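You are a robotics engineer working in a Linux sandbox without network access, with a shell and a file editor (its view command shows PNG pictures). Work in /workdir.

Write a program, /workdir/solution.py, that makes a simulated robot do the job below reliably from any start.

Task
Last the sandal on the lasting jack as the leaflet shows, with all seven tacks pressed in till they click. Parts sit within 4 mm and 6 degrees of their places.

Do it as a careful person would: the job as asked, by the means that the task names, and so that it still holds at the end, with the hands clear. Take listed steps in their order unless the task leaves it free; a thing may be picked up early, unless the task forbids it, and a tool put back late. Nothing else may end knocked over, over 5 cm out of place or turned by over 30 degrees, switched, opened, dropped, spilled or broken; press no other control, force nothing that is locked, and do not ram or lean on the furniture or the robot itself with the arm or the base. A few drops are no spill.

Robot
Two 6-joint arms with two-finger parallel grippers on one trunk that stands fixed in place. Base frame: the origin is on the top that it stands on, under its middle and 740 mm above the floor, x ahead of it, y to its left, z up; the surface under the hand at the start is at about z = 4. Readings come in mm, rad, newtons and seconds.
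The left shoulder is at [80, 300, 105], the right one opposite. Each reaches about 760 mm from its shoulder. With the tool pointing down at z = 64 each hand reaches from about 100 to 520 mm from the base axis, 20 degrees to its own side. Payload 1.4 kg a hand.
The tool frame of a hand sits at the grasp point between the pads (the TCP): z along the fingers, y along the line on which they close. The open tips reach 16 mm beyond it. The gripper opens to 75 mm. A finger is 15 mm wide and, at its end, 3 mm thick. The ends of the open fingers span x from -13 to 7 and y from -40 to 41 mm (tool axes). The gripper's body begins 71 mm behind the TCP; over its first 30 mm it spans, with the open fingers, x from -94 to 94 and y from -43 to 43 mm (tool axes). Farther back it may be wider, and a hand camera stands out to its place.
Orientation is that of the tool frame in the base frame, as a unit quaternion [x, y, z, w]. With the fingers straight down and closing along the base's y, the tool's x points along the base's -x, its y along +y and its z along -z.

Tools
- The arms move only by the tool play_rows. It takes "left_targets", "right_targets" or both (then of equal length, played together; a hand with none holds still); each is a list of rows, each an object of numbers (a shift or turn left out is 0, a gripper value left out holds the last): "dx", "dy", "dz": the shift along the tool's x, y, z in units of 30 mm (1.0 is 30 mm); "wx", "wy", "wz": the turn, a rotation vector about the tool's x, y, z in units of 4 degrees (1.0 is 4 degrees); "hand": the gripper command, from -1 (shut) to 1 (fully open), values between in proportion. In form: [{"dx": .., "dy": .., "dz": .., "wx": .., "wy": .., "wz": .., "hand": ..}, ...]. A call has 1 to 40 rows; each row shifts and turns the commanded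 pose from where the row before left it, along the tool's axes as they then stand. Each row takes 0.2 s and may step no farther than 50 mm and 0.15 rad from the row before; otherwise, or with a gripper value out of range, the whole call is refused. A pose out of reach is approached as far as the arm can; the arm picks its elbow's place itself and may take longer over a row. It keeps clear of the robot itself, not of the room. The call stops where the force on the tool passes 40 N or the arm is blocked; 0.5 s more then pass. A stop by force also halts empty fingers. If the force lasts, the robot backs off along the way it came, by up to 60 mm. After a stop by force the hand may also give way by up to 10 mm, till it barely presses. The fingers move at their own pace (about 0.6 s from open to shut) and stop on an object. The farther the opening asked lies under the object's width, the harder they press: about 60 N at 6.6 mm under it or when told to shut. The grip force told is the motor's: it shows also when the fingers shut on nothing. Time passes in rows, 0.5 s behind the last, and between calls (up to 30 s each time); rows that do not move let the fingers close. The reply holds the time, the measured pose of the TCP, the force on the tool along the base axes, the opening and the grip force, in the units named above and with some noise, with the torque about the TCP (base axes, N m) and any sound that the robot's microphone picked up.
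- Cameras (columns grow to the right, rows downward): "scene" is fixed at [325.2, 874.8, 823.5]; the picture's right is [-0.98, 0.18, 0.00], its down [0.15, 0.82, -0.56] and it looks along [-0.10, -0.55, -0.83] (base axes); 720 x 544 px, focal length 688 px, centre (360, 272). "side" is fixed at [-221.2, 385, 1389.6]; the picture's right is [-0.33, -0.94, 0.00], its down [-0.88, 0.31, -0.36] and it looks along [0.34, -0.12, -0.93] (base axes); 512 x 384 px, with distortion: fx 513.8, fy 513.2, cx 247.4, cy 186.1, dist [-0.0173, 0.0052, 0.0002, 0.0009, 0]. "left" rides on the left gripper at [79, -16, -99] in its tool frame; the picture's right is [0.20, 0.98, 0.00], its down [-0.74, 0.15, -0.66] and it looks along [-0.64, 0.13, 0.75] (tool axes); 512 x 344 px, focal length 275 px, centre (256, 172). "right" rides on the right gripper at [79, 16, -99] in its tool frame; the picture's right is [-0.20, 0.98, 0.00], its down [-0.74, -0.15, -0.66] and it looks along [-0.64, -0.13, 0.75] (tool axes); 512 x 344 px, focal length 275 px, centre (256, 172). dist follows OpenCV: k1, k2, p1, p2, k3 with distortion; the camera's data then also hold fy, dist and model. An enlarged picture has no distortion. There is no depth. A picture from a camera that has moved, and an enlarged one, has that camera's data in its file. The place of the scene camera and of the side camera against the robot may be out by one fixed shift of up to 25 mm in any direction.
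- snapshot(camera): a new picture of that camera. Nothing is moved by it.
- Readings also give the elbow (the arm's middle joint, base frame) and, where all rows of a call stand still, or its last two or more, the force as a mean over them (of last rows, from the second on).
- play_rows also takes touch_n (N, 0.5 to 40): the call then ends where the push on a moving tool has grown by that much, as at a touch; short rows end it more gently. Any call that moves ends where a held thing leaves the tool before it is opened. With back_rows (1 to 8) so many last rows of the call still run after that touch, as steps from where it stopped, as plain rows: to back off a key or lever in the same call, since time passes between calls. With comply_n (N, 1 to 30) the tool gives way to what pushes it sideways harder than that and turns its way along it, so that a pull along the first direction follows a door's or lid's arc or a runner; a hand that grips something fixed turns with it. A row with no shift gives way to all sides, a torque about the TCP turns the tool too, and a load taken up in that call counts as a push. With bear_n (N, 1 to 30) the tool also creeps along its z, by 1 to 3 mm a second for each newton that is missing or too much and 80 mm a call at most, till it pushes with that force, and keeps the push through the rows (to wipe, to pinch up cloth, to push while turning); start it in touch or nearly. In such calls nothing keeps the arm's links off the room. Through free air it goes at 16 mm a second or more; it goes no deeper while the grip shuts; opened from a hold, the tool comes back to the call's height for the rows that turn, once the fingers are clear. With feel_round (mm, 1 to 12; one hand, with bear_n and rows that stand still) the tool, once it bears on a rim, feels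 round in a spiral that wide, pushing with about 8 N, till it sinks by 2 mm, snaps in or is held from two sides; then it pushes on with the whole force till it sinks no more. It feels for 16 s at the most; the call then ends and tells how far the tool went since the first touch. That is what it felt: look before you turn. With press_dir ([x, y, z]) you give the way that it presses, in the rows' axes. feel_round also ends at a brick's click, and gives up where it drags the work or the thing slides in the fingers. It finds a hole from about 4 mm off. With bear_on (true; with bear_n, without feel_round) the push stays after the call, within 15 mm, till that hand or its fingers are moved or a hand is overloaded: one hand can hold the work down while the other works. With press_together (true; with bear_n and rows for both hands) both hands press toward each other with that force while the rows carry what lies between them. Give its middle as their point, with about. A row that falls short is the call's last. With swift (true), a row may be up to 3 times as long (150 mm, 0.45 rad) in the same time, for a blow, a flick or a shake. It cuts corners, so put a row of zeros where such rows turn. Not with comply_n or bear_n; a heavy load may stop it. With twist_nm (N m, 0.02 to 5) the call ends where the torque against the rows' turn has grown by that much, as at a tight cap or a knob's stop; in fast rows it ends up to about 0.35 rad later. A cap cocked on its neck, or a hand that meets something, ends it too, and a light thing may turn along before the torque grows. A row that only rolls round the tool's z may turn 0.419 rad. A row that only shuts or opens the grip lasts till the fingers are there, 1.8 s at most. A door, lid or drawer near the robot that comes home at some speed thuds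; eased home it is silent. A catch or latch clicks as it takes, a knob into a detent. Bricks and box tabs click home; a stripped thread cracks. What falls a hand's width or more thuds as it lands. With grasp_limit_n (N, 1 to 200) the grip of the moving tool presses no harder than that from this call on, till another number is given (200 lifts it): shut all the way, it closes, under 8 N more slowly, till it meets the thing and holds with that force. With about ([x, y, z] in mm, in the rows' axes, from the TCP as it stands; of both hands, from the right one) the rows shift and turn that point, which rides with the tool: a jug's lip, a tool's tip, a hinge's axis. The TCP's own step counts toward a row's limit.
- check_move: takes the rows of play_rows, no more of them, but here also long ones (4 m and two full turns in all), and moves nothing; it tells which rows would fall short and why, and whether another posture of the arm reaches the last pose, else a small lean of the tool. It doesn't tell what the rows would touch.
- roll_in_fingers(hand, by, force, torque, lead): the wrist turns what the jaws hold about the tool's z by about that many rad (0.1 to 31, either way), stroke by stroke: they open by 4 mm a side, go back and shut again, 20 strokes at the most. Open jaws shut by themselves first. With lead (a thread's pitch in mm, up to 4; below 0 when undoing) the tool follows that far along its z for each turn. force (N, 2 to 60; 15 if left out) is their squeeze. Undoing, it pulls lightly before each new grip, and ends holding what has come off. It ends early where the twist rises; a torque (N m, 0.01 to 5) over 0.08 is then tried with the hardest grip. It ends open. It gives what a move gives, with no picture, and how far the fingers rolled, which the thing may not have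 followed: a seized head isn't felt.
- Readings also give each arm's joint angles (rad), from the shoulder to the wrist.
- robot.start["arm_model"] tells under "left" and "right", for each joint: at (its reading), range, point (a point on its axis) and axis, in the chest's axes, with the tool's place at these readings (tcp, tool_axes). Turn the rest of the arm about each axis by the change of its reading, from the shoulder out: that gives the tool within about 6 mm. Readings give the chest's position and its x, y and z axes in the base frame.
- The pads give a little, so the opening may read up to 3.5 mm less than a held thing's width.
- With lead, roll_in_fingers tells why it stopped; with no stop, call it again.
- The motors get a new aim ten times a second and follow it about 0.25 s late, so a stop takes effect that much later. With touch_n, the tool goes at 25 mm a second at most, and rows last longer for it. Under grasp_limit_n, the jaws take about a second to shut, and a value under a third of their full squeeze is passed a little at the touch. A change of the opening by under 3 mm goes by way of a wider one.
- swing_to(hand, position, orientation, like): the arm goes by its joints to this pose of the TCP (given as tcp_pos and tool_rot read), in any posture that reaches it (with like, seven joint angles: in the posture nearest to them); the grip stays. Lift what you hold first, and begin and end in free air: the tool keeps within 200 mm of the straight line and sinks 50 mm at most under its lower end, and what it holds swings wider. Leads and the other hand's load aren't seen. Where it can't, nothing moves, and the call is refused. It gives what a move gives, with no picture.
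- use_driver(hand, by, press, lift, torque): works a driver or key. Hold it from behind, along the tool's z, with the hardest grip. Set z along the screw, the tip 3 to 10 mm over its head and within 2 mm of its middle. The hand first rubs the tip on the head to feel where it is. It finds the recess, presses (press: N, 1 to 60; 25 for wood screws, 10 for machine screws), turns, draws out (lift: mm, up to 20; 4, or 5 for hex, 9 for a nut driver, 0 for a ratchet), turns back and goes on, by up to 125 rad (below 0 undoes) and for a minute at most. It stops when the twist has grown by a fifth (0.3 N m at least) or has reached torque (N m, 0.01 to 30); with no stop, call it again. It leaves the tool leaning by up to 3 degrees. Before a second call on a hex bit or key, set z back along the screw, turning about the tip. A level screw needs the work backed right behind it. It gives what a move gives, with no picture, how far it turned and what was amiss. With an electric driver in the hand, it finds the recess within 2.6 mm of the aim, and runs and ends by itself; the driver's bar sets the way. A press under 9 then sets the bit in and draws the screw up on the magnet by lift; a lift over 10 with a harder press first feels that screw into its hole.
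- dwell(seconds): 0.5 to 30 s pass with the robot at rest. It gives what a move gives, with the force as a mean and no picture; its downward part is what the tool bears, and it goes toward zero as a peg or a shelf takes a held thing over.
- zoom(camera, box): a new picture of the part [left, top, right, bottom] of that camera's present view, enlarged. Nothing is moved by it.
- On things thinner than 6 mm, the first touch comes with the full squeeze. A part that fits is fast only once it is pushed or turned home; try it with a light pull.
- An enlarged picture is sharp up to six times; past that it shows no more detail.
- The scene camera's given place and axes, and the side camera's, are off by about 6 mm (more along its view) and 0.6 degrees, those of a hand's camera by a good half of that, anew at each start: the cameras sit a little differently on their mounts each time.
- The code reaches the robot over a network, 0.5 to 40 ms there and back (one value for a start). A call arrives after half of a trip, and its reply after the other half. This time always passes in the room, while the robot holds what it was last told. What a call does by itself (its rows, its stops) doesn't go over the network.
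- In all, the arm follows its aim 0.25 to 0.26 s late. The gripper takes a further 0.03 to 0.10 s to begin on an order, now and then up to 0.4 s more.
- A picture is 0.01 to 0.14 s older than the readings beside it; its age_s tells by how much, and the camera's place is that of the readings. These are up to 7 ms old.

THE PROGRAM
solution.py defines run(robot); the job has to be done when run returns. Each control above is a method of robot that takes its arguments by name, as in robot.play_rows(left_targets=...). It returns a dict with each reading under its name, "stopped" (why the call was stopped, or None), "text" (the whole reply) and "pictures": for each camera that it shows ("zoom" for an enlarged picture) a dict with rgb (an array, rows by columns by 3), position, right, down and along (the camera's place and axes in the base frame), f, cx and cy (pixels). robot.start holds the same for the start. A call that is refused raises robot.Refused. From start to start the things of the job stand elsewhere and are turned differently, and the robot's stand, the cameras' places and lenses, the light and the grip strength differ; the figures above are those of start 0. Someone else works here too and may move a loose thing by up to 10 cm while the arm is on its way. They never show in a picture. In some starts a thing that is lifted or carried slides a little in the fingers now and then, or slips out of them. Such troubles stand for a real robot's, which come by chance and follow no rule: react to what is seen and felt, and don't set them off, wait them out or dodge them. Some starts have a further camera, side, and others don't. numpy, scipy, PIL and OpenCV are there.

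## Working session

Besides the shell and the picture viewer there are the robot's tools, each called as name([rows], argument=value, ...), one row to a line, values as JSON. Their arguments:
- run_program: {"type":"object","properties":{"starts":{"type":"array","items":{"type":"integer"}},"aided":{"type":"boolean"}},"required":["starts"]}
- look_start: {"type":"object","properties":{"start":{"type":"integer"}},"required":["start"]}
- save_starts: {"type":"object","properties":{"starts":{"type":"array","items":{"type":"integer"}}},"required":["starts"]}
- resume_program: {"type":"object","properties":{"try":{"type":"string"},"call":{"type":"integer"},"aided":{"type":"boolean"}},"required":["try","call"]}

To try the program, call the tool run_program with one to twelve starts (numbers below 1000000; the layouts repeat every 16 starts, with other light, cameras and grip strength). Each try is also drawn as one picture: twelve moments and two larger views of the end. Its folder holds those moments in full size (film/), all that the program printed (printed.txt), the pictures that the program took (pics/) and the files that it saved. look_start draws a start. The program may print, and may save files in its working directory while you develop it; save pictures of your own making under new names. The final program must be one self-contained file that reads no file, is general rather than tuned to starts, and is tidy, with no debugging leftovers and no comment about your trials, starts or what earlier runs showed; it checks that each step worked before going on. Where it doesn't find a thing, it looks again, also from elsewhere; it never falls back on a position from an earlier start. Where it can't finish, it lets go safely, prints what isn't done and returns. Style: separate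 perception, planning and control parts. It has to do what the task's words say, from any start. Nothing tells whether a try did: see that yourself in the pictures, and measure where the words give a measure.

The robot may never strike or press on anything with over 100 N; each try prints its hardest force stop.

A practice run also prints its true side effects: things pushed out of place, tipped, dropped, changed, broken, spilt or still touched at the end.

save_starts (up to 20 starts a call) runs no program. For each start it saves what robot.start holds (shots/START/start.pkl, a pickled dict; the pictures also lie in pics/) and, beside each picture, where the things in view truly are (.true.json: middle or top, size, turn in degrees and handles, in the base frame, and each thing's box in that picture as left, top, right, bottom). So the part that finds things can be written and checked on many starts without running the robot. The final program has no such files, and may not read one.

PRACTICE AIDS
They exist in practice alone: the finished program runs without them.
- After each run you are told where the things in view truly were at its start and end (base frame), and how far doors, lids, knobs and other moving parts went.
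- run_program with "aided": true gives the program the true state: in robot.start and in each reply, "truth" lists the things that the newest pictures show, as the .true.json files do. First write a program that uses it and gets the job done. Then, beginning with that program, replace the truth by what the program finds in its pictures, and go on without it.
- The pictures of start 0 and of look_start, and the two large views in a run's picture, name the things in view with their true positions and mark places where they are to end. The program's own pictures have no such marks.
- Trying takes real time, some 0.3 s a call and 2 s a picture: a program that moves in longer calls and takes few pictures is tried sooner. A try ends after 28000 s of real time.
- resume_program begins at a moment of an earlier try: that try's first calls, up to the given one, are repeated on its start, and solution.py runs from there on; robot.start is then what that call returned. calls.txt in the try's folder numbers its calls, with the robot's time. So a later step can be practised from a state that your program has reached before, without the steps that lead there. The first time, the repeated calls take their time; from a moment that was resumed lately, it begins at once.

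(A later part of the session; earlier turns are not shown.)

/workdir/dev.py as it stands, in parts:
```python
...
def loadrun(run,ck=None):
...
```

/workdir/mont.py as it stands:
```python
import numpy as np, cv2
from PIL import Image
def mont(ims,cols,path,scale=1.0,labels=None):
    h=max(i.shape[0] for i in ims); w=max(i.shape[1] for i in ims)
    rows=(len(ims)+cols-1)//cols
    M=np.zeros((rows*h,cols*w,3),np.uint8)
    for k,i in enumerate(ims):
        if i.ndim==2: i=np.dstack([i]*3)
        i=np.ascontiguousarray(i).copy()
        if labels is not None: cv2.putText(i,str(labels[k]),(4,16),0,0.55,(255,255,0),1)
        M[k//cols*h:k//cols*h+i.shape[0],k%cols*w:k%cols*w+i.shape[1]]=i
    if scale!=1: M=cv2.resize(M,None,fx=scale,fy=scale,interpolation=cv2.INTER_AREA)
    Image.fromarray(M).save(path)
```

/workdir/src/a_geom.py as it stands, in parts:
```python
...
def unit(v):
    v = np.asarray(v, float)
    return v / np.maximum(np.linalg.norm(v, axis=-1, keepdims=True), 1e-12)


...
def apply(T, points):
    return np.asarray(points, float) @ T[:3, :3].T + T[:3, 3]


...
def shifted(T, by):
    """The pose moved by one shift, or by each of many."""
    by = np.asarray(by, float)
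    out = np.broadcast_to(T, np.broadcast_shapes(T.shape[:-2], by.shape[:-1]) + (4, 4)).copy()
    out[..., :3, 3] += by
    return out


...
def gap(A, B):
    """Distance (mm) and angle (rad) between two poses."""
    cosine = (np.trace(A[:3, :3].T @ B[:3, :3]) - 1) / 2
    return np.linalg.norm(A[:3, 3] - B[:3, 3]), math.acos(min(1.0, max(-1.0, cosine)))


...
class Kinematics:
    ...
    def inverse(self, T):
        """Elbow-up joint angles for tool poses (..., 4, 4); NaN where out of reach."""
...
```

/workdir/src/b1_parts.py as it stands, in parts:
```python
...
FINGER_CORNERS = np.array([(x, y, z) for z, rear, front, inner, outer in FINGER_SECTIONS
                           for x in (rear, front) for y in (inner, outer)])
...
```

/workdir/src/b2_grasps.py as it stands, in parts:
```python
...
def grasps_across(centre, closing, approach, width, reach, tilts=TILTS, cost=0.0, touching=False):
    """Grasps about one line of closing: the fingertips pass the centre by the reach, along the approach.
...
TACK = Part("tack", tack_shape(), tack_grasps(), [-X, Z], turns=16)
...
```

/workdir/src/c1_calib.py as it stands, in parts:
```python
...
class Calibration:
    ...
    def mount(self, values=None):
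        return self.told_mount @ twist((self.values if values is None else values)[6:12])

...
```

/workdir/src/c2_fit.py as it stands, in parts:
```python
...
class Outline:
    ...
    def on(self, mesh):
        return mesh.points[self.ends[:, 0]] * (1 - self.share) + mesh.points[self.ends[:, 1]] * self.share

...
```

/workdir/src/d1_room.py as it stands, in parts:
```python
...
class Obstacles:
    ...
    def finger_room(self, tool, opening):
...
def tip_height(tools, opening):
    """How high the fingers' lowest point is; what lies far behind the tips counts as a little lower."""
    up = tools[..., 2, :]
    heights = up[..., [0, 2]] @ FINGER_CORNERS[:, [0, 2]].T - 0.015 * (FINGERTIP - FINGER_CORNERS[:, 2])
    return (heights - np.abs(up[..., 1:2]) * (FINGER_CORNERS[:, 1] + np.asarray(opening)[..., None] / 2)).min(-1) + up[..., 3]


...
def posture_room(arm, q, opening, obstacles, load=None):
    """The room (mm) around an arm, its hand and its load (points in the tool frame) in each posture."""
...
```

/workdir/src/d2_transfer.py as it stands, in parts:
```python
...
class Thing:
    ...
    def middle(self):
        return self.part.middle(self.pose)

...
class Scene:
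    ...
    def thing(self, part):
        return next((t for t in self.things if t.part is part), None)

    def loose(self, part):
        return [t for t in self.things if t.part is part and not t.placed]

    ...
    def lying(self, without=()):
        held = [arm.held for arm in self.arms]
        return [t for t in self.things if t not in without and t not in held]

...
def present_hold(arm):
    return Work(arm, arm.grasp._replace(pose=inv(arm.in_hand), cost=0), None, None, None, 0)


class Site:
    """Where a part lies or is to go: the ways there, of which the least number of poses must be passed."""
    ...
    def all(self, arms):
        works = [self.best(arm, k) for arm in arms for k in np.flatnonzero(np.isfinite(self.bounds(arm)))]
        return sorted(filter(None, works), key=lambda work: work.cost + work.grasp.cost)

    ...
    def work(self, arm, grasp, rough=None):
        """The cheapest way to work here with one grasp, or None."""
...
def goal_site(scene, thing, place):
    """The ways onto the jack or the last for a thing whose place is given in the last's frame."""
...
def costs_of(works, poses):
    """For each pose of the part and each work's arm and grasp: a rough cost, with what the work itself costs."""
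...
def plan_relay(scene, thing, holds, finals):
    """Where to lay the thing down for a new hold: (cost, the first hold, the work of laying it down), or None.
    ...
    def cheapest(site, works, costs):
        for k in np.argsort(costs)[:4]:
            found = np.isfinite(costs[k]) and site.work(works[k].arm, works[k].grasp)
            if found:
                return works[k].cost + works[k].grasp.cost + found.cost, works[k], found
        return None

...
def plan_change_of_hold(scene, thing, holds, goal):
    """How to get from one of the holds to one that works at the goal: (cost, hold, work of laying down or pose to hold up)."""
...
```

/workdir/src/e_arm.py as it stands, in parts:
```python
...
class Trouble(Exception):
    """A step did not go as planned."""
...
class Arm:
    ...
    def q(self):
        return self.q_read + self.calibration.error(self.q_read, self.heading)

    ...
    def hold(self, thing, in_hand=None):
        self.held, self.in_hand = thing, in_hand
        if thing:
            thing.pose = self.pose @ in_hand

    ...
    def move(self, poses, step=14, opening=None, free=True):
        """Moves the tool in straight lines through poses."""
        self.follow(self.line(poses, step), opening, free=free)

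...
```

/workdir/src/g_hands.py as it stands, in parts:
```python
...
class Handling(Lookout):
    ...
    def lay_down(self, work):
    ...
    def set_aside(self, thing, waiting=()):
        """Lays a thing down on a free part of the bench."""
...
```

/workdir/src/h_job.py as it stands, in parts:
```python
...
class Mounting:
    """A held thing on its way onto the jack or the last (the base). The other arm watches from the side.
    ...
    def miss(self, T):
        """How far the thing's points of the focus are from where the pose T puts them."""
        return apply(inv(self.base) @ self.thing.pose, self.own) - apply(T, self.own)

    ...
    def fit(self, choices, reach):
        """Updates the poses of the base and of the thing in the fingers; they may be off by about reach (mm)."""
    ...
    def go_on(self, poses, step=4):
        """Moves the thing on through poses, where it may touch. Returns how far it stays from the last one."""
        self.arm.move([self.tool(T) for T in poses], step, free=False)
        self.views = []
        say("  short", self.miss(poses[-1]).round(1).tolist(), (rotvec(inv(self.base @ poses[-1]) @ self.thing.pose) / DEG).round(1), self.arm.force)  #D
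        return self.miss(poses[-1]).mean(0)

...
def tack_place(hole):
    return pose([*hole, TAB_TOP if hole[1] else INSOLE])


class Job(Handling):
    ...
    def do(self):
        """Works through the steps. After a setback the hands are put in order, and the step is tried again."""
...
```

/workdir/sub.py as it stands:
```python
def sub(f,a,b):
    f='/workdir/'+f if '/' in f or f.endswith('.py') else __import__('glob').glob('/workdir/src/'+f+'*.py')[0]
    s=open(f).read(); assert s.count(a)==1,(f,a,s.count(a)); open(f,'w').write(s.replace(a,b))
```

```bash
cd /workdir; cat build.py | head -40; sed -n '/^def run(robot)/,$p' devwrap.py; cat lg ov; ls runs/042_start2/ck runs/042_start2/o | tail -30; X="nothing" W=170 ./lg 042_start2 30
```

```text
"""python build.py [final] [main=file] [resume=path]"""
import sys,glob,re
A=dict(a.split('=') if '=' in a else (a,1) for a in sys.argv[1:])
src=''.join(open(f).read() for f in sorted(glob.glob('/workdir/src/*.py')))
if 'final' in A:
    src=''.join(l for l in src.splitlines(True) if not l.rstrip().endswith('#D'))
else:
    src+=open('/workdir/devwrap.py').read()+'\nRESUME=%r\n'%A.get('resume')+(open(A['main']).read() if 'main' in A else 'def main(job):\n    if job.scene.jack is None: job.survey()\n    job.do(); job.withdraw(); say("DONE"); print("DONE")\n')
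compile(src,'solution.py','exec'); open('/workdir/solution.py','w').write(src); print(len(src.splitlines()),'lines')
def run(robot):
    robot = _Proxy(robot); _STATE['truth'] = _STATE['truth0'] = robot.start.get('truth')
    job = restore(robot, pickle.load(open(RESUME, 'rb'))) if RESUME else Job(robot)
    try:
        main(job)
    except Trouble as t:
        say('GAVE UP',t); print('GAVE UP',t); checkpoint(job, 'gave up'); job.withdraw()
    except BaseException:
        say(traceback.format_exc()); print(traceback.format_exc()[-300:])
    checkpoint(job, 'end'); say('real', time.time() - _T0)

def report(job):
    for t in job.scene.things: say('   THING', t.part.name, t.middle.round(), 'tilt', round(math.degrees(math.acos(np.clip(t.pose[2, 2], -1, 1)))), 'placed' * t.placed)
#!/bin/bash
d=$(ls -d /workdir/runs/${1:-[0-9]}* | tail -1); echo $d
cat $d/log.txt | sed 's/ cpu *[0-9]*|/|/; s/  */ /g; s/\[ /[/g; s/ \]/]/g; s/\.0\([] ,]\)/\1/g; s/\.\([] ]\)/\1/g' | cut -c1-${W:-200} | grep -v "^ File\|^ [a-z~^]\|${X:-settle\|found \|blind\|touch }" | tail -n ${2:-50}
#!/usr/bin/env python
import sys,glob,cv2,numpy as np
d=sorted(glob.glob('/workdir/runs/%s*'%(sys.argv[1] if sys.argv[1]!='-' else '[0-9]')))[-1]
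if '_start' not in sys.argv[1] or True:
    ex=[x for x in glob.glob('/workdir/runs/'+sys.argv[1])]; d=ex[0] if ex else d
fs=[f for p in sys.argv[2:] for f in sorted(glob.glob(d+'/o/'+(p.zfill(4) if p.isdigit() else p)+'*'))][-9:]
print([f.split('/')[-1][:-4] for f in fs])
ims=[cv2.putText(cv2.imread(f),f.split('/')[-1][:-4],(3,14),0,0.5,(0,255,255),1) for f in fs]
cols=min(len(ims),3 if len(ims)!=4 else 2); h,w=ims[0].shape[:2]; o=np.zeros((-(-len(ims)//cols)*h,cols*w,3),np.uint8)
for k,i in enumerate(ims): o[k//cols*h:k//cols*h+h,k%cols*w:k%cols*w+w]=i
if cols==3 and len(ims)>3: o=cv2.resize(o,None,fx=.85,fy=.85,interpolation=cv2.INTER_AREA)
cv2.imwrite('/tmp/a.png',o)
0494_refit.jpg
0496_refit.jpg
0502_inhand.jpg
0505_m.jpg
0506_m.jpg
0515_m.jpg
0516_m.jpg
0518_m.jpg
0519_m.jpg
0524_m.jpg
0527_m.jpg
0528_m.jpg
0532_i.jpg
0533_i.jpg
0536_refit.jpg
0538_refit.jpg
0543_inhand.jpg
0544_inhand.jpg
0545_inhand.jpg
0546_inhand.jpg
0547_inhand.jpg
0555_refit.jpg
0557_refit.jpg
0559_refit.jpg
0566_inhand.jpg
0567_inhand.jpg
0568_inhand.jpg
0569_inhand.jpg
0570_inhand.jpg
0571_inhand.jpg
/workdir/runs/042_start2
 560 784s| settle [-0.6 -1 0.3 0 0 0.1]
 561 785s| settle [0.9 -0.3 1 0.2 -0.1 0.1]
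 562 786s| settle [-0 0.7 -1.6 0.3 0.1 0.1]
 563 787s| settle [-0.4 -0.3 0.2 0 0.1 0]
 564 788s| shut tack 10.7 56 for 11.9 [-0.3 1.4 0.1] [-0.4 -0.2 0.4]
 566 790s| in hand tack 0.48 0.9 [2.7 -0.4 5.5] [-0.4 3.6 0.5]
 566 790s| TROUBLE there is no room to lay the tack down
 566 790s| CHECKPOINT after step
 567 790s| in hand tack 0.44 0.91 [0.3 -0.5 2.7] [0.4 0.1 -0.5]
 567 790s| SET ASIDE tack
 567 790s| TROUBLE there is no room to lay the tack down
 567 790s| CHECKPOINT after step
 568 790s| in hand tack 0.43 0.91 [-0 0 -0.3] [-0.1 -0.1 -0.5]
 568 790s| SET ASIDE tack
 568 790s| TROUBLE there is no room to lay the tack down
 568 790s| CHECKPOINT after step
 569 790s| in hand tack 0.42 0.91 [-0 0 -0] [0.1 -0 0.4]
 569 790s| SET ASIDE tack
 569 790s| TROUBLE there is no room to lay the tack down
 569 790s| CHECKPOINT after step
 570 790s| in hand tack 0.42 0.91 [0.1 -0.1 0.7] [-0.1 -0.1 -0.1]
 570 790s| SET ASIDE tack
 570 790s| TROUBLE there is no room to lay the tack down
 570 790s| CHECKPOINT after step
 570 790s| GAVE UP there is no room to lay the tack down
 570 790s| CHECKPOINT gave up
 571 790s| in hand tack 0.43 0.91 [-0 0.1 -0.2] [-0 0.1 0.1]
 571 790s| SET ASIDE tack
 572 798s| CHECKPOINT end
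 572 798s| real 579.2594838142395
```

```bash
cd /workdir; cat src/c2_fit.py
```

```text
# ======================================================================
# Perception: fitting a shape's edges to pictures
# ======================================================================

def tones(view, blur):
    """Brightness and two hue channels, scaled so that shadows count less than changes of colour."""
    blur = 2 ** round(math.log2(max(blur, 0.7) / 0.7)) * 0.7
    if blur not in view.cache:
        rgb = cv2.GaussianBlur(view.rgb.astype(np.float32), (0, 0), blur)
        r, g, b = cv2.split(rgb)
        total = r + g + b + 60
        view.cache[blur] = cv2.merge([np.sqrt(total) * 5, (r - g) * 420 / total, (r + g - 2 * b) * 170 / total])
    return view.cache[blur]


def covered(points, triangles, slack):
    """Which points lie behind one of the triangles; all in the camera's frame."""
    triangles = triangles[(triangles[:, :, 2] > 5).all(1)]
    if not len(triangles) or not len(points):
        return np.zeros(len(points), bool)
    flat, corners = points[:, :2] / points[:, 2:], triangles[..., :2] / triangles[..., 2:]
    volume = np.linalg.det(triangles)
    near = ((corners.max(1) > flat.min(0)) & (corners.min(1) < flat.max(0))).all(1) & (volume < -1e-3)
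    shares = points.astype(np.float32) @ np.linalg.inv(triangles[near]).transpose(2, 1, 0).astype(np.float32)
    within = shares.min(0) > 1e-5
    return (within & (shares.sum(0) > 1 + slack / points[:, 2:])).any(1)


class Outline:
    """Points along those edges of a posed shape that a view shows."""

    def __init__(self, mesh, T, view, blockers=(), spacing=5.0, own_hand=False):
        to_camera = inv(view.pose) @ T
        eye = inv(to_camera)[:3, 3]
        ends, sides, crease = mesh.edges
        facing = np.einsum("eki,ei->ek", sides, unit(eye - mesh.points[ends[:, 0]]))
        rim = (facing[:, 0] > 0) != (facing[:, 1] > 0)
        corners = apply(to_camera, mesh.points)
        use = (rim | crease & (facing.min(1) > 0.12)) & (corners[ends, 2] > 10).all(1)
        ends, rim, outward = ends[use], rim[use], sides[use].sum(1)
        pixels = view.f * corners[ends, :2] / corners[ends, 2:]
        run = pixels[:, 1] - pixels[:, 0]
        reach = np.cumsum(np.r_[0, np.linalg.norm(run, axis=1)])
        marks = np.arange(spacing / 2, reach[-1], spacing)
        edge = np.searchsorted(reach, marks) - 1
        share = ((marks - reach[edge]) / (reach[edge + 1] - reach[edge]))[:, None]
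        c = corners[ends[edge, 0]] * (1 - share) + corners[ends[edge, 1]] * share
        normals = unit(run[edge] @ np.array([[0, -1], [1, 0]]))
        beyond = c + 0.1 * outward[edge] @ to_camera[:3, :3].T
        normals *= np.where(((beyond[:, :2] / beyond[:, 2:] - c[:, :2] / c[:, 2:]) * normals).sum(1) < 0, -1, 1)[:, None]
        pixels = view.f * c[:, :2] / c[:, 2:] + view.centre
        keep = np.ones(len(c), bool)
        keep[covered(c, corners[mesh.faces], 0.6)] = False
        self.possible = int(keep.sum())
        keep &= view.inside(pixels, 2)
        for other, where in list(blockers) + ([] if own_hand else view.blockers()):
            if other is not mesh:
                keep[keep] = ~covered(c[keep], apply(inv(view.pose) @ where, other.points)[other.faces], 1.0)
        self.ends, self.share, self.rim = ends[edge][keep], share[keep], rim[edge][keep]
        self.pixels, self.normals, self.depth = pixels[keep], normals[keep], c[keep, 2]
        self.points = self.on(mesh)

    def on(self, mesh):
        return mesh.points[self.ends[:, 0]] * (1 - self.share) + mesh.points[self.ends[:, 1]] * self.share

    def profiles(self, view, reach):
        """Offsets along the normals, and how strong an edge of the picture is at each (0 to 1, at peaks only)."""
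        step = max(0.5, reach / 12)
        offsets = np.arange(-round(reach / step) - 2, round(reach / step) + 3) * step
        image, along = tones(view, step), self.normals @ np.array([[0, 1], [-1, 0]])
        line = self.pixels[:, None] + offsets[:, None] * self.normals[:, None]
        strip = sum(cv2.remap(image, (line + k * max(step, 1.2) * along[:, None]).astype(np.float32), None,
                              cv2.INTER_LINEAR, borderMode=cv2.BORDER_REPLICATE) for k in (-1, 0, 1)) / 3
        slope = np.linalg.norm(strip[:, 2:] - strip[:, :-2], axis=2) * max(step, 1.0) ** 0.7 / step
        left, middle, right = slope[:, :-2], slope[:, 1:-1], slope[:, 2:]
        peak = (middle >= left) & (middle > right)
        where = offsets[2:-2] + step * np.where(peak, 0.5 * (left - right) / np.minimum(left - 2 * middle + right, -1e-6), 0)
        strength = middle ** 2 / (middle ** 2 + 5.0 ** 2) * (middle / (slope.max(1, keepdims=True) + 1e-6)) ** 0.7
        return where, strength * peak


def pull_to_edges(where, strength, moved, sigma):
    """For outline points that have moved so far: the distance to their edges, and a weight."""
    apart = moved[:, None] - where
    odds = strength * np.exp(-0.5 * (apart / sigma) ** 2)
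    total = odds.sum(1)
    return (odds * apart).sum(1) / (total + 1e-9), total / (total + 0.12), odds.max(1)


class Fit:
    """A shape's pose, the share of its outline that the pictures confirm, and how many whole outlines they show."""

    def __init__(self, T, support=0.0, seen=0.0):
        self.pose, self.support, self.seen, self.merit = T, support, seen, support


class Body:
    """A shape to be fitted. sigma tells how far it may stray from its pose, along and about the base axes.

    For a shape in a hand (the holder is the arm's name), the pose and the axes are those of the tool frame.
    """

    def __init__(self, mesh, T, sigma, holder=None):
        self.mesh, self.pose, self.sigma, self.holder = mesh, T, np.array(sigma, float), holder
        self.centre = (mesh.points.min(0) + mesh.points.max(0)) / 2

    def frame(self, view):
        return view.hand_of(self.holder).tool if self.holder else np.eye(4)

    def scale(self, view):
        return view.f / max(np.linalg.norm(apply(self.frame(view) @ self.pose, self.centre) - view.pose[:3, 3]), 30)

    def strays(self, T):
        """How far a pose strays, in sigmas, and how that changes with a twist of the pose."""
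        R = T[:3, :3]
        stray = np.r_[apply(T, self.centre) - apply(self.pose, self.centre), rotvec(R @ self.pose[:3, :3].T)]
        return stray / self.sigma, np.block([[R, R @ np.cross(self.centre, np.eye(3))], [np.zeros((3, 3)), R]]) / self.sigma[:, None]


def fit_shapes(bodies, views, reach, blockers=(), samples=260, own_hand=False, offsets=None):
    """Moves shapes by up to about reach (mm) till their edges lie on those of the pictures.

    The result holds for the arm as it stood in the last view; at the other stands, the arms may have been a little off.
    If offsets are given (a pose for each stand), the fit starts from them and brings them up to date.
    """
    poses, own, datum = [body.pose for body in bodies], 6 * len(bodies), views[-1].hand
    pivot = pose(apply(bodies[0].frame(views[-1]) @ poses[0], bodies[0].centre))
    holders = [body.holder for body in bodies if body.holder]
    hands = {hand.stand: hand for view in views[::-1] for hand in [view.hand] + [view.hand_of(name) for name in holders]}
    stands, slips = list(hands), np.zeros((len(hands), 6))
    looseness = [min(0.5 + gap(hand.tool, datum.tool)[0] / 200, 1) if hand.name == datum.name else 1.9 if offsets is None else 4
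                 for hand in hands.values()]
    stiffness = 1 / np.outer([1e-3] + looseness[1:], [0.6] * 3 + [0.12 * DEG] * 3).ravel() ** 2
    for k, stand in enumerate(stands):
        if k and stand in (offsets or ()):
            offset = inv(pivot) @ offsets[stand] @ pivot
            slips[k] = np.r_[offset[:3, 3], rotvec(offset)]

    def slipped(n, view):
        """The stands that bear on where a view shows a body, each with its sign."""
        holding = [(stands.index(view.hand_of(bodies[n].holder).stand), 1)] if bodies[n].holder else []
        return [(stands.index(view.stand), -1)] + holding

    def placed(n, view):
        return pivot @ twist(sum(sign * slips[k] for k, sign in slipped(n, view))) @ inv(pivot) @ bodies[n].frame(view) @ poses[n]

    floor, fits = 2.5 / max(body.scale(view) for body in bodies for view in views), [Fit(T) for T in poses]
    for level in np.geomspace(max(reach, floor), floor, int(math.log(max(reach / floor, 1)) / 0.6) + 2):
        found = []
        for (n, body), view in itertools.product(enumerate(bodies), views):
            others = [(other.mesh, placed(m, view)) for m, other in enumerate(bodies) if not other.holder]
            spacing = max(2.5, min(np.ptp(body.mesh.points, axis=0).max() * body.scale(view), 500) * 5 / samples)
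            outline = Outline(body.mesh, placed(n, view), view, list(blockers) + others, spacing, own_hand)
            if len(outline.points) > 3:
                pixels = max(level * body.scale(view), 2.5)
                found.append((n, view, outline, pixels) + outline.profiles(view, pixels * 1.3))
        for narrow in (0.55, 0.42, 0.32):
            H, pull = np.diag(np.r_[np.zeros(own), stiffness]), np.r_[np.zeros(own), stiffness * slips.ravel()]
            tally = np.zeros((len(bodies), 3))
            for n, view, outline, pixels, where, strength in found:
                T = placed(n, view)
                c = apply(inv(view.pose) @ T, outline.points)
                flat = c[:, :2] / c[:, 2:]
                moved = ((view.f * flat + view.centre - outline.pixels) * outline.normals).sum(1)
                miss, weight, best = pull_to_edges(where, strength, moved, narrow * pixels)
                push = view.f / c[:, 2:] * np.c_[outline.normals, -(outline.normals * flat).sum(1)] @ view.pose[:3, :3].T
                J = np.zeros((len(c), len(H)))
                J[:, 6 * n:6 * n + 6] = np.c_[push @ T[:3, :3], np.cross(outline.points, push @ T[:3, :3])]
                for k, sign in slipped(n, view):
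                    J[:, own + 6 * k:own + 6 * k + 6] += sign * np.c_[push, np.cross(apply(inv(pivot) @ T, outline.points), push)]
                weighted = J.T * weight / (narrow * pixels * 1.5) ** 2
                H, pull = H + weighted @ J, pull + weighted @ miss
                tally[n] += np.minimum(best * 2, 1).sum(), len(c), len(c) / outline.possible
            for n, body in enumerate(bodies):
                stray, J = body.strays(poses[n])
                H[6 * n:6 * n + 6, 6 * n:6 * n + 6] += J.T @ J
                pull[6 * n:6 * n + 6] += J.T @ stray
            steps = -np.linalg.solve(H, pull).reshape(-1, 6)
            poses, slips = [T @ twist(step) for T, step in zip(poses, steps)], slips + steps[len(bodies):]
            fits = [Fit(T, good / max(count, 1), seen) for T, (good, count, seen) in zip(poses, tally)]
    if offsets is not None:
        offsets.update({stand: pivot @ twist(slip) @ inv(pivot) for stand, slip in zip(stands, slips)})
    for n, fit in enumerate(fits):  #D
        fit.slips = {s: v.round(1)[:3].tolist() for s, v in zip(stands, slips)}  #D
        fit.drawn = {view: placed(n, view) for view in views}  #D
    return fits


def fit_shape(mesh, T, views, reach, sigma, blockers=(), holder=None, **options):
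    return fit_shapes([Body(mesh, T, sigma, holder)], views, reach, blockers, **options)[0]
```

```bash
cd /workdir; X="settle" W=150 ./lg 042_start2 75 | head -48; ./ov 042_start2 0536 0538 0543 0555 0559 0566
```

```text
/workdir/runs/042_start2
 500 712s| shut heel piece 57.9 21.7 for 58.3 [-0.8 -0.7 0.7] [0.4 -0.2 0.1]
 502 714s| in hand heel piece 0.84 1 [-0.7 -0.2 0.1] [0 0.2 0.3]
 502 714s| CHECKPOINT heel piece held
 502 714s| way [[2, 0, 13.2], [16, 0, 9.2], [28, 0, 7.2], [34, 0, 4.2]]
 503 718s| watch 8 0.43 [[-0.5, -0.9, 0.1]] own 0.69
 506 724s| measured 2 0.70 0.50 | 0.89 1.63 base [1.2 1.7 -0.8] [-2.8 0.3 0.5] held [-0.1 -0.2 0.5] [-1.1 -0.3 -0.2] [0.6, -2.8, 4]
 516 731s| measured 4 0.72 0.91 | 0.89 3.26 base [0.4 0.4 0.5] [-0.3 -0.1 -0.4] held [0.1 -0 -0.2] [-0.3 0.1 -0.2] [0.1, -3.2, 4.8]
 516 731s| lined up [[0.4, -0.3, 0], [0, -0.3, 0.1]]
 517 733s| short [[-1.6, -0.3, 0.5], [-1.4, -0.3, 0.7]] [0.2 0.3 -0.3] [0.2 1.8 0.7]
 519 733s| measured 2 0.76 0.34 | 0.87 1.57 base [0.1 -1.1 -0.4] [0.2 0 -0.1] held [-0 -0 -0.2] [-0.1 0.2 -0] [-0.4, -3.6, 4.5]
 523 736s| watch 12 0.47 [[-0.5, -0.9, 0.1], [-0.6, -0.2, 0.7]] own 0.99
 528 742s| measured 3 0.75 0.59 | 0.91 2.50 base [0.2 -0.1 0.2] [0.8 0.4 -0.1] held [0 0 0] [0.4 -0 0.1] [0.2, -2.5, 4.8]
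 528 742s| lined up [[0.2, 0.5, 0], [0.1, 0.5, -0.4]]
 533 746s| inspected 0.78 0.62 | 0.95 1.77 [34.2 0.7 4.4] [0.8 -0.6 -0.3]
 533 746s| verdict [0.8 0.4]
 533 746s| CHECKPOINT after step
 533 746s| STEP heel piece (34, -16) 1
 533 746s| tack costs [None, None, 1.3]
 534 752s| PICK tack left width 11.9 open 35.9 cost 0.20+0.45 [0.54 -0.18 -0.82]
 536 757s| refit tack 0.74 1 [0.9 0.9 0.6] [0.7 1.1 -0.6] [0.1 1.2 -0.4]
 538 759s| refit tack 0.69 2 [-0.1 -1 -0.9] [-0.9 -1 -0.2] [-0.1 0.4 -0.5]
 541 762s| shut tack 10.4 56.2 for 11.9 [-1.3 0.6 1.6] [0.2 -0.8 0]
 543 764s| in hand tack 0.51 0.86 [2.6 -0.4 2.7] [-0.6 4 0.4]
 543 764s| TROUBLE there is no room to lay the tack down
 543 764s| CHECKPOINT after step
 544 764s| in hand tack 0.54 0.83 [-0.2 0 -0.3] [-0.5 -0.4 0.1]
 544 764s| STEP heel piece (34, -16) 2
 544 764s| tack costs []
 544 764s| TROUBLE there is no room to lay the tack down
 544 764s| CHECKPOINT after step
 545 764s| in hand tack 0.56 0.81 [-0.5 0.2 -1.2] [-0.4 -1.2 -0.3]
 545 764s| SET ASIDE tack
 545 764s| TROUBLE there is no room to lay the tack down
 545 764s| CHECKPOINT after step
 546 764s| in hand tack 0.57 0.81 [0 0.1 0.1] [0.2 0.2 0.8]
 546 764s| SET ASIDE tack
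 546 764s| TROUBLE there is no room to lay the tack down
 546 764s| CHECKPOINT after step
 547 764s| in hand tack 0.62 0.78 [-1 0.3 -2] [0.3 -2.5 -0.2]
 547 764s| SET ASIDE tack
 547 764s| LAY tack [158.18 -1.97 5.93]
 550 774s| touch 5.5 4.2 [0.4 0.5 3.3]
 551 776s| touch 7.5 4.3 [-0.1 0.9 3.4]
 555 779s| refit tack 0.74 1 [-2 -1.6 1.4] [1.4 -0.9 -2.3] [1.1 0.2 0.1]
 555 779s| STEP heel piece (34, -16) 5
 555 779s| tack costs [None, None, 1]
 555 779s| PICK tack left width 11.9 open 35.9 cost 0.20+0.22 [-0.32 -0.58 -0.75]
['0536_refit', '0538_refit', '0543_inhand', '0555_refit', '0559_refit', '0566_inhand']
```

View /tmp/a.png

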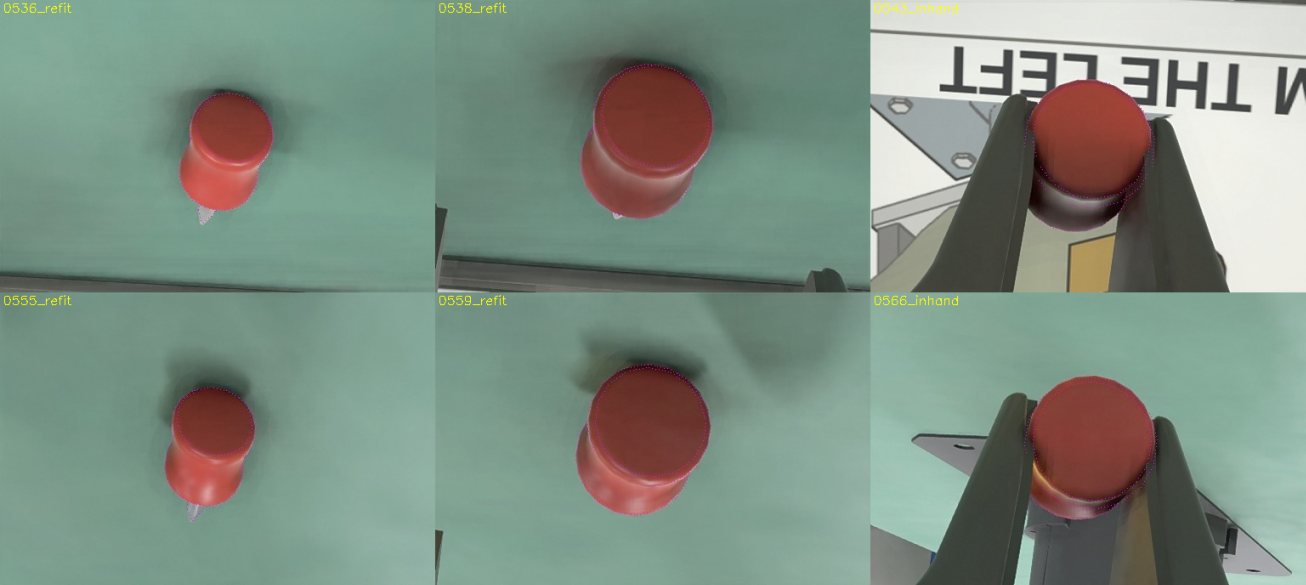

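```bash
cd /workdir; cat src/b0_mesh.py | sed -n 1,60p; python - <<'E'
from dev import *
job,V=loadrun('042_start2','0533')
sc=job.scene
tack=sc.loose(TACK)[2]
goal=goal_site(sc,tack,tack_place((34,-16)))
for w in goal.all(job.arms)[:12]:
    tool=w.way[-1]@w.grasp.pose; q=w.arm.kin.inverse(tool)
    T=inv(w.way[-1])@tool
    low=apply(T,FINGER_CORNERS*[1,0,1])[:,2].min()
    print(w.arm.name,round(w.cost,2),round(w.grasp.cost,2),w.grasp.width,tool[:3,2].round(2),tool[:3,0].round(2),'room',posture_room(w.arm,q[None],w.grasp.width,goal.hard).round(1),'finger',round(goal.hard.finger_room(tool,w.grasp.width),1),'lowest',round(low,1))
E
```

```text
class Mesh:
    """A triangle mesh with lines drawn on it (rims of holes, labels)."""

    def __init__(self, points, faces=(), lines=(), line_normals=(), smooth=False):
        self.points = np.asarray(points, float).reshape(-1, 3)
        self.faces = np.asarray(faces, int).reshape(-1, 3)
        self.lines = np.asarray(lines, int).reshape(-1, 2)
        self.line_normals = np.asarray(line_normals, float).reshape(-1, 3)
        self.smooth = np.broadcast_to(smooth, len(self.faces))
        self._edges = None

    def __add__(self, other):
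        n = len(self.points)
        return Mesh(np.r_[self.points, other.points], np.r_[self.faces, other.faces + n],
                    np.r_[self.lines, other.lines + n], np.r_[self.line_normals, other.line_normals],
                    np.r_[self.smooth, other.smooth])

    def moved(self, T):
        faces = self.faces if np.linalg.det(T[:3, :3]) > 0 else self.faces[:, ::-1]
        return Mesh(apply(T, self.points), faces, self.lines, self.line_normals @ T[:3, :3].T, self.smooth)

    @property
    def normals(self):
        a, b, c = self.points[self.faces].transpose(1, 0, 2)
        return unit(np.cross(b - a, c - a))

    @property
    def edges(self):
        """Each edge's two ends, the normals on both of its sides, and whether it is a visible crease."""
        if self._edges is None:
            ends = self.faces[:, [0, 1, 1, 2, 2, 0]].reshape(-1, 2)
            order = np.argsort(ends.min(1) * len(self.points) + ends.max(1), kind="stable").reshape(-1, 2)
            sides = self.normals[order // 3]
            cosine = (sides[:, 0] * sides[:, 1]).sum(1)
            crease = (cosine < math.cos(50 * DEG)) & ~self.smooth[order // 3].all(1)
            keep = cosine < 0.99999
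            self._edges = (np.r_[ends[order[:, 0]][keep], self.lines],
                           np.r_[sides[keep], np.repeat(self.line_normals[:, None], 2, 1)],
                           np.r_[crease[keep], np.ones(len(self.lines), bool)])
        return self._edges

    def surface(self, spacing):
        """Points spread over the surface, no farther apart than about this."""
        out = []
        for a, b, c in self.points[self.faces]:
            n = int(max(np.linalg.norm(b - a), np.linalg.norm(c - b), np.linalg.norm(a - c)) * 2 / spacing) + 1
            i, j = np.triu_indices(n + 1)
            out.append(a + np.outer(i / n, b - a) + np.outer(1 - j / n, c - a))
        out = np.concatenate(out)
        return out[np.unique(np.round(out / spacing), axis=0, return_index=True)[1]]


def loft(rings, smooth=False):
    """A closed body through rings of equally many points, each in full sight of its first point."""
    rings = np.asarray(rings, float)
    index = np.arange(rings.shape[0] * rings.shape[1]).reshape(rings.shape[:2])
    a, b = index[:-1], np.roll(index, -1, 1)[:-1]
    c, d = index[1:], np.roll(index, -1, 1)[1:]
left 0.0 0.02 11.867501892879089 [-0.02 -0.63 -0.78] [-0.01  0.78 -0.63] room [3.1] finger 3.2 lowest -0.1
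right 0.1 0.02 11.867501892879089 [-0.01  0.66 -0.75] [-0.02 -0.75 -0.66] room [3.3] finger 3.3 lowest -0.1
left 0.0 0.22 11.867501892879089 [-0.02 -0.73 -0.69] [-0.01  0.69 -0.73] room [3.1] finger 3.1 lowest -0.1
right 0.0 0.22 11.867501892879089 [ 0.73  0.01 -0.69] [-0.69  0.02 -0.73] room [3.2] finger 3.2 lowest -0.1
left 0.0 0.45 11.867501892879089 [-0.02 -0.82 -0.58] [-0.02  0.58 -0.82] room [3.5] finger 3.5 lowest 0.1
right 0.0 0.45 11.867501892879089 [ 0.82  0.01 -0.58] [-0.58  0.02 -0.82] room [3.6] finger 3.6 lowest 0.1
right 0.47 0.02 11.867501892879089 [ 0.63  0.01 -0.78] [ 0.78 -0.02  0.63] room [2.] finger 2.0 lowest -2.7
right 0.48 0.22 11.867501892879089 [ 0.73  0.01 -0.69] [ 0.69 -0.02  0.73] room [1.7] finger 1.7 lowest -17.8
left 0.73 0.02 11.867501892879089 [ 0.63  0.01 -0.78] [ 0.78 -0.02  0.63] room [2.1] finger 2.0 lowest -2.7
left 0.6 0.22 11.867501892879089 [-0.3  -0.67 -0.68] [-0.24 -0.63  0.73] room [1.8] finger 1.8 lowest -17.8
right 0.41 0.45 11.867501892879089 [ 0.82  0.01 -0.58] [ 0.58 -0.02  0.82] room [1.7] finger 1.7 lowest -32.4
left 0.0 0.9 11.867501892879089 [-0.01 -0.93 -0.36] [-0.02  0.36 -0.93] room [4.1] finger 4.1 lowest 0.4
```

```bash
cd /workdir; cat sub.py; grep -n "CHECKPOINT\|STEP" runs/042_start2/log.txt | head -30 | cut -c1-100; X="settle\|found \|blind\|touch \|CHECK\|watch\|refit" W=170 ./lg 042_start2 400 | head -60
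```

```text
def sub(f,a,b):
    f='/workdir/'+f if '/' in f or f.endswith('.py') else __import__('glob').glob('/workdir/src/'+f+'*.py')[0]
    s=open(f).read(); assert s.count(a)==1,(f,a,s.count(a)); open(f,'w').write(s.replace(a,b))
1: 277    0s cpu  1| STEP toe band None 1
10: 292  442s cpu  2| CHECKPOINT toe band held
24: 307  463s cpu  5| CHECKPOINT after step
25: 307  463s cpu  5| STEP toe band None 2
86: 367  538s cpu  9| CHECKPOINT after step
87: 367  538s cpu  9| STEP toe band None 3
126: 402  574s cpu 13| CHECKPOINT after step
127: 402  574s cpu 13| STEP toe band (185, -24) 1
137: 413  594s cpu 16| CHECKPOINT tack held
151: 431  620s cpu 19| CHECKPOINT after step
152: 431  620s cpu 19| STEP toe band (185, 24) 1
174: 471  662s cpu 24| CHECKPOINT tack held
191: 491  692s cpu 27| CHECKPOINT after step
192: 491  692s cpu 27| STEP heel piece None 1
202: 502  714s cpu 27| CHECKPOINT heel piece held
227: 533  746s cpu 31| CHECKPOINT after step
228: 533  746s cpu 31| STEP heel piece (34, -16) 1
238: 543  764s cpu 33| CHECKPOINT after step
240: 544  764s cpu 33| STEP heel piece (34, -16) 2
243: 544  764s cpu 34| CHECKPOINT after step
247: 545  764s cpu 34| CHECKPOINT after step
251: 546  764s cpu 35| CHECKPOINT after step
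258: 555  779s cpu 35| STEP heel piece (34, -16) 5
270: 566  790s cpu 37| CHECKPOINT after step
274: 567  790s cpu 37| CHECKPOINT after step
278: 568  790s cpu 37| CHECKPOINT after step
282: 569  790s cpu 37| CHECKPOINT after step
286: 570  790s cpu 38| CHECKPOINT after step
288: 570  790s cpu 38| CHECKPOINT gave up
291: 572  798s cpu 38| CHECKPOINT end
/workdir/runs/042_start2
 277 0s| STEP toe band None 1
 277 0s| verdict [195.6 108.9]
 278 424s| PICK toe band right width 22 open 46 cost 0.44+0.04 [-0.33 -0.08 -0.94]
 289 440s| shut toe band 21.2 21.5 for 22 [-0.9 -0.1 0.6] [0.5 -0.7 -0.3]
 292 442s| in hand toe band 0.8 0.84 [0.4 0.2 -0.7] [0.1 1 0.4]
 292 442s| way [[250, 0, 14.7], [236, 0, 14.7], [222, 0, 13.4], [211, 0, 12.3]]
 296 455s| measured 2 0.62 0.31 | 0.87 1.50 base [-1.4 0.4 -1.6] [0.4 0.6 -0.3] held [0.7 0.2 -1.5] [-0.1 0.3 0.6] [-1.1, 0.4, -1.1]
 299 457s| measured 4 0.61 0.67 | 0.85 2.83 base [0.2 -0.1 -0.2] [0 0.1 -0.2] held [-0 -0 0] [-0.2 -0 0.1] [-1, 0.3, -1.2]
 299 457s| lined up [[-1.5, -0.2, 0.1], [-1.7, -0.2, 0]]
 300 459s| short [[0.5, -0.8, 0.3], [0.2, -0.8, 0.2]] [-0.1 0.2 0.3] [-0.8 -0.7 -1]
 302 459s| measured 2 0.61 0.35 | 0.88 1.18 base [-0.1 0.5 -0.4] [-0.1 0 0] held [-0.5 -0 0.9] [-0.7 0.1 0.2] [-0.4, 0.4, -1.6]
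 307 463s| inspected 0.67 0.33 | 0.96 1.02 [211.6 -0.7 5] [-0.1 -0.7 -0.3]
 307 463s| inspected 0.60 0.32 | 0.42 1.06 [210.5 -3.6 10.2] [-1.4 -2.8 -1.6]
 307 463s| inspected 0.67 0.33 | 0.96 1.03 [211.6 -0.7 5] [-0.1 -0.8 -0.3]
 307 463s| inspected 0.67 0.32 | 0.46 1.00 [211.2 -2 7.1] [5.3 -2.6 -0.3]
 307 463s| verdict [26.7 0.8]
 307 463s| STEP toe band None 2
 307 463s| verdict [26.7 0.8]
 307 463s| verdict [26.7 0.8]
 318 480s| shut toe band 21.2 20.9 for 22 [-0.4 2 1.2] [-1.5 -0.1 -0]
 321 486s| measured 2 0.59 0.63 | 0.84 1.07 base [0.2 0.5 -0.8] [-0 1.1 0.3] held [1.7 -0.6 -1] [-2.3 0.9 -0.4] [-0.6, 0.1, -0.1]
 321 486s| measured 2 0.59 0.63 | 0.84 1.06 base [0.2 0.5 -0.8] [-0 0.9 0.3] held [1.7 -0.6 -1] [-2.3 0.9 -0.4] [-0.8, -0.3, -0.5]
 322 488s| short [[-0.2, -0.2, 1.2], [-0.3, -0.2, 0.8]] [-0.4 0.2 0.1] [1 0.5 1.7]
 323 490s| short [[1.6, -0.2, 0.5], [1.4, -0.2, 0.6]] [0.1 -0.3 0.2] [-0.7 -0.5 -0.3]
 334 501s| measured 2 0.63 0.62 | 0.87 1.04 base [-3.9 0.1 -0.4] [0.1 -0 0.3] held [-0.4 -0.2 0.8] [0.4 0.1 0] [-1.1, 2.3, -0.8]
 334 501s| lined up [[9, -0.3, 0.4], [9.6, -0.3, 0.2]]
 344 512s| measured 4 0.63 1.26 | 0.86 2.07 base [0.1 0.7 0.4] [0.2 0.3 0.2] held [0.2 0.2 -0.7] [-0.6 0.2 0] [-0.5, 2.4, 0]
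 344 512s| lined up [[9.1, -0.2, 0.1], [9.5, -0.2, 0.2]]
 354 523s| measured 4 0.60 1.25 | 0.85 2.07 base [-0 0.4 0.1] [-0 -0.1 0.1] held [-0.1 -0 0.1] [0.2 0.1 0] [-0.4, 2.5, 0.1]
 354 523s| measured 2 0.64 0.63 | 0.85 1.04 base [0.1 0.7 0] [0.1 -0.2 0.1] held [-0.2 -0 0.1] [0.1 0.5 0.3] [-0.4, 2, -0.3]
 354 523s| lined up [[9, -0, 0.1], [9.6, -0, 0.2]]
 367 538s| inspected 0.61 0.70 | 0.94 0.92 [195.1 0.5 5.3] [0.3 -1.2 -1.1]
 367 538s| inspected 0.60 0.70 | 0.94 0.92 [195.2 0.6 5.3] [0.3 -1.2 -1]
 367 538s| inspected 0.62 0.69 | 0.94 0.92 [195.1 0.6 5.3] [0.3 -1.2 -1]
 367 538s| inspected 0.62 0.69 | 0.94 0.92 [195.1 0.6 5.3] [0.3 -1.2 -1.1]
 367 538s| verdict [10.6 1.3]
 367 538s| STEP toe band None 3
 367 538s| verdict [10.6 1.3]
 367 538s| verdict [10.6 1.3]
 376 552s| shut toe band 21.3 22 for 22 [1 0.2 0.9] [-0.8 -0.3 -0.5]
 379 558s| measured 2 0.63 0.50 | 0.87 0.95 base [-0.7 -0.5 0.2] [0 0.1 0.1] held [1.7 0.6 0.1] [0.2 0.4 2] [-0.4, -0.6, -0.6]
 380 560s| short [[1.4, -0.3, -0.6], [1.3, -0.3, -0.5]] [0.1 0.2 0.1] [3 2.6 3.6]
 381 561s| short [[-0.5, 0.7, -0.6], [-0.9, 0.7, -0.7]] [-0.2 -0.4 0.4] [-2 -3.5 -2.6]
 387 564s| measured 2 0.63 0.56 | 0.88 0.88 base [0.2 0.6 0.3] [0.3 0.1 0.1] held [0 -0 -0.1] [-0.2 0 -0] [-0, -1.3, -0.4]
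 387 564s| lined up [[-0.7, -0.8, -0.1], [-0.6, -0.8, -0.6]]
 392 568s| measured 4 0.60 1.12 | 0.86 1.76 base [0.3 0.4 -0.1] [0 -0 0.2] held [0 -0 -0] [-0.1 -0.2 -0] [0.2, -1.1, -0.4]
 392 568s| lined up [[-0.6, -0.9, 0.4], [-0.4, -0.9, 0.3]]
 396 569s| measured 4 0.58 1.12 | 0.86 1.76 base [0.4 0.4 -0.1] [0 0.2 -0.2] held [0.1 0 -0.1] [-0.1 -0.1 -0.1] [0.9, -0.8, -0.1]
 396 569s| measured 2 0.59 0.55 | 0.81 0.84 base [0.4 0.6 0.4] [-0.7 -0.1 0.1] held [-0.1 -0 0.5] [-0.5 -0.9 -0.3] [-0.2, -2, -0.2]
 396 569s| lined up [[-0.4, -0.8, -0.5], [-0, -0.8, -0.5]]
 402 574s| inspected 0.61 0.49 | 0.96 0.70 [185.6 0.2 4.6] [-0.3 -0.4 -0.6]
 402 574s| inspected 0.60 0.50 | 0.96 0.70 [185.6 0.1 4.7] [-0.4 -0.4 -0.3]
 402 574s| inspected 0.60 0.50 | 0.89 0.66 [185.8 0.5 3.6] [1.4 -0.4 -0.1]
 402 574s| inspected 0.59 0.50 | 0.89 0.65 [185.8 0.6 3.5] [1.5 -0.3 -0]
 402 574s| verdict [0.8 0.6]
 402 574s| STEP toe band (185, -24) 1
 402 574s| tack costs [1.2, None, None, None, None]
 403 582s| PICK tack right width 11.9 open 35.9 cost 0.28+0.90 [-0.1 0.32 -0.94]
 411 592s| shut tack 10.3 56.2 for 11.9 [-0.5 -0.9 -0.1] [0.2 0.2 0.4]
```

```bash
cd /workdir; python - <<'E'
from sub import sub
sub('d1_','''    def ball_room(self, centres, radii):''','''    def eased(self, by):
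        """The same obstacles with less room to leave around them."""
        eased = copy.copy(self)
        eased.slack, eased.floor = self.slack - by, self.floor - by
        return eased

    def ball_room(self, centres, radii):''')
sub('d2_','''    def rough_costs(self, arm, grasps):
        ends''','''    def eased(self, by):
        return Site(self.part, self.ways, self.hard.eased(by), self.soft, self.least, self.spares, self.grasps)

    def rough_costs(self, arm, grasps):
        ends''')
sub('d2_','''def costs_of(works, poses):''','''def costs_of(works, poses, floor=-0.01):''')
sub('d2_','''for k in own], -0.01)''','''for k in own], floor)''')
sub('d2_','''def plan_relay(scene, thing, holds, finals):
    """Where to lay the thing down for a new hold: (cost, the first hold, the work of laying it down), or None.

    With no final holds given, any free place will do.
    """''','''def plan_relay(scene, thing, holds, finals, drop=0.0):
    """Where to lay the thing down for a new hold: (cost, the first hold, the work of laying it down), or None.

    With no final holds given, any free place will do. The fingertips may meet the bench so much earlier than the thing.
    """''')
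sub('d2_','''first, second = costs_of(holds, poses), costs_of(finals, poses) if finals else np.zeros((len(poses), 1))''',
'''first, second = costs_of(holds, poses, -0.01 - drop), costs_of(finals, poses) if finals else np.zeros((len(poses), 1))''')
sub('d2_','''down = again and cheapest(site, holds, first[n])''','''down = again and cheapest(site.eased(drop), holds, first[n])''')
sub('d2_','''def handover_site(''','''def plan_laying_down(scene, arm):
    """The work of laying what a hand holds on any free place, or None."""
    plans = (plan_relay(scene, arm.held, [present_hold(arm)], None, drop) for drop in (0, 3.5, 8, 16))
    return next((plan[2] for plan in plans if plan), None)


def handover_site(''')
sub('d2_','''    relay = plan_relay(scene, thing, holds, finals)
''','''    relay = plan_relay(scene, thing, holds, finals, 3.0 * (thing not in scene.lying()))
''')
sub('g_','''        arm.move([shifted(work.way[-1], 4 * Z) @ inv(arm.in_hand)], 10)
''','''        tool = work.way[-1] @ inv(arm.in_hand)
        arm.move([shifted(tool, (4 - min(tip_height(tool, work.grasp.width), 0)) * Z)], 10)
''')
sub('g_','''        arm = next(arm for arm in self.arms if arm.held is thing)
        plan = plan_relay(self.scene, thing, [present_hold(arm)], None)
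        if plan is None:
            raise Trouble(f"there is no room to lay the {thing.part.name} down")
        self.lay_down(plan[2])
''','''        work = plan_laying_down(self.scene, next(arm for arm in self.arms if arm.held is thing))
        if work is None:
            raise Trouble(f"there is no room to lay the {thing.part.name} down")
        self.lay_down(work)
''')
sub('g_','''            work = goal.work(arm, hold.grasp)
            if work:
                return work
            change = plan_change_of_hold(self.scene, thing, [hold], goal) or plan_relay(self.scene, thing, [hold], None)
            if change is None:
                raise Trouble(f"there is no room to lay the {thing.part.name} down")
            if isinstance(change[2], Work):''','''            work = goal.work(arm, hold.grasp) or goal.eased(1.8).work(arm, hold.grasp)
            if work:
                return work
            change = plan_change_of_hold(self.scene, thing, [hold], goal)
            if change is None:
                self.set_aside(thing)
            elif isinstance(change[2], Work):''')
sub('g_','''        if fit.support < 0.4:
            return False
        arm.hold(arm.held, fit.pose)
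''','''        if fit.support < 0.4:
            return False
        sight = unit(part.middle(fit.pose) - arm.calibration.mount()[:3, 3]) * (part is TACK)      # too small to tell its distance
        arm.hold(arm.held, shifted(fit.pose, sight * np.dot(sight, part.middle(arm.in_hand) - part.middle(fit.pose))))
''')
sub('b2_','''grasps_across((0, 0, 8), Y, -X, 12, 4.2, (-50''','''grasps_across((0, 0, 9.2), Y, -X, 12, 4.2, (-50''')
sub('b1_','''(11.1, 6.05), (12, 5.4)])''','''(11.1, 6.05), (11.7, 5.85), (12, 5.3)])''')
sub('e_','''            if np.linalg.norm(miss) > 4 or np.linalg.norm(miss[3:]) > 0.8:
                self.move([T], 8, free=free)
''','''            if np.linalg.norm(miss) > 4 or np.linalg.norm(miss[3:]) > 0.8:
                self.move([T], 8, free=free)
                if attempt and np.linalg.norm(miss[:3]) > 4 and gap(now, self.pose)[0] < 0.6:
                    raise Trouble(f"the {self.name} hand is held up")
''')
sub('h_','''            for T in mounting.way[:-1]:
                mounting.go_on([shifted(T, 1.3 * Z)], 6)
            mounting.along = Z
''','''            mounting.slide(place)
            mounting.along = Z
''')
sub('h_','''    def press_in(self, entry):''','''    def slide(self, place):
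        """Slides the thing along the sole to its place. Where it catches, it goes back and on again at another height."""
        for lift in (1.5, 0.5, 2.6, 1.5):
            along = self.miss(place).mean(0)[0]
            for share in (1, 0.5, 0) if abs(along) > 20 else (1, 0):
                short = self.go_on([shifted(place, [share * along, 0, lift])], 6)[0]
            if short * np.sign(along) < 3:
                return
            self.go_on([shifted(place, [short + 6 * np.sign(along), 0, lift])])
        raise Trouble(f"the {self.thing.part.name} does not slide home")

    def press_in(self, entry):''')
E
sed -n 60,96p src/b0_mesh.py | grep -n "def turned" -A8; ./ov 042_start2 0366 0367 0401 0402
```

```text
19:def turned(x, y, profile, sides=16):
20-    """A round body about a vertical axis; the profile lists (z, radius)."""
21-    return loft([circle(x, y, z, radius, sides) for z, radius in profile], smooth=True)
22-
23-
24-def drawn(points, normal=Z):
25-    index = np.arange(len(points))
26-    return Mesh(points, lines=np.c_[index, np.roll(index, -1)], line_normals=[normal] * len(points))
27-
['0366_i', '0367_i', '0401_i', '0402_i']
```

View /tmp/a.png

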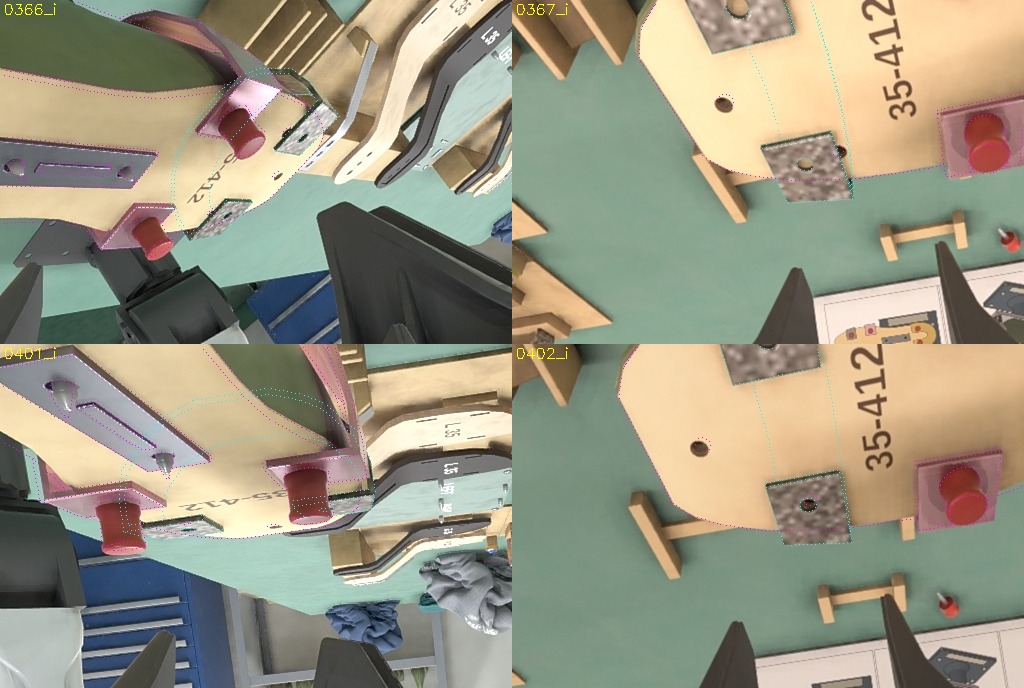

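```bash
cd /workdir; python build.py
```

```text
3243 lines
```

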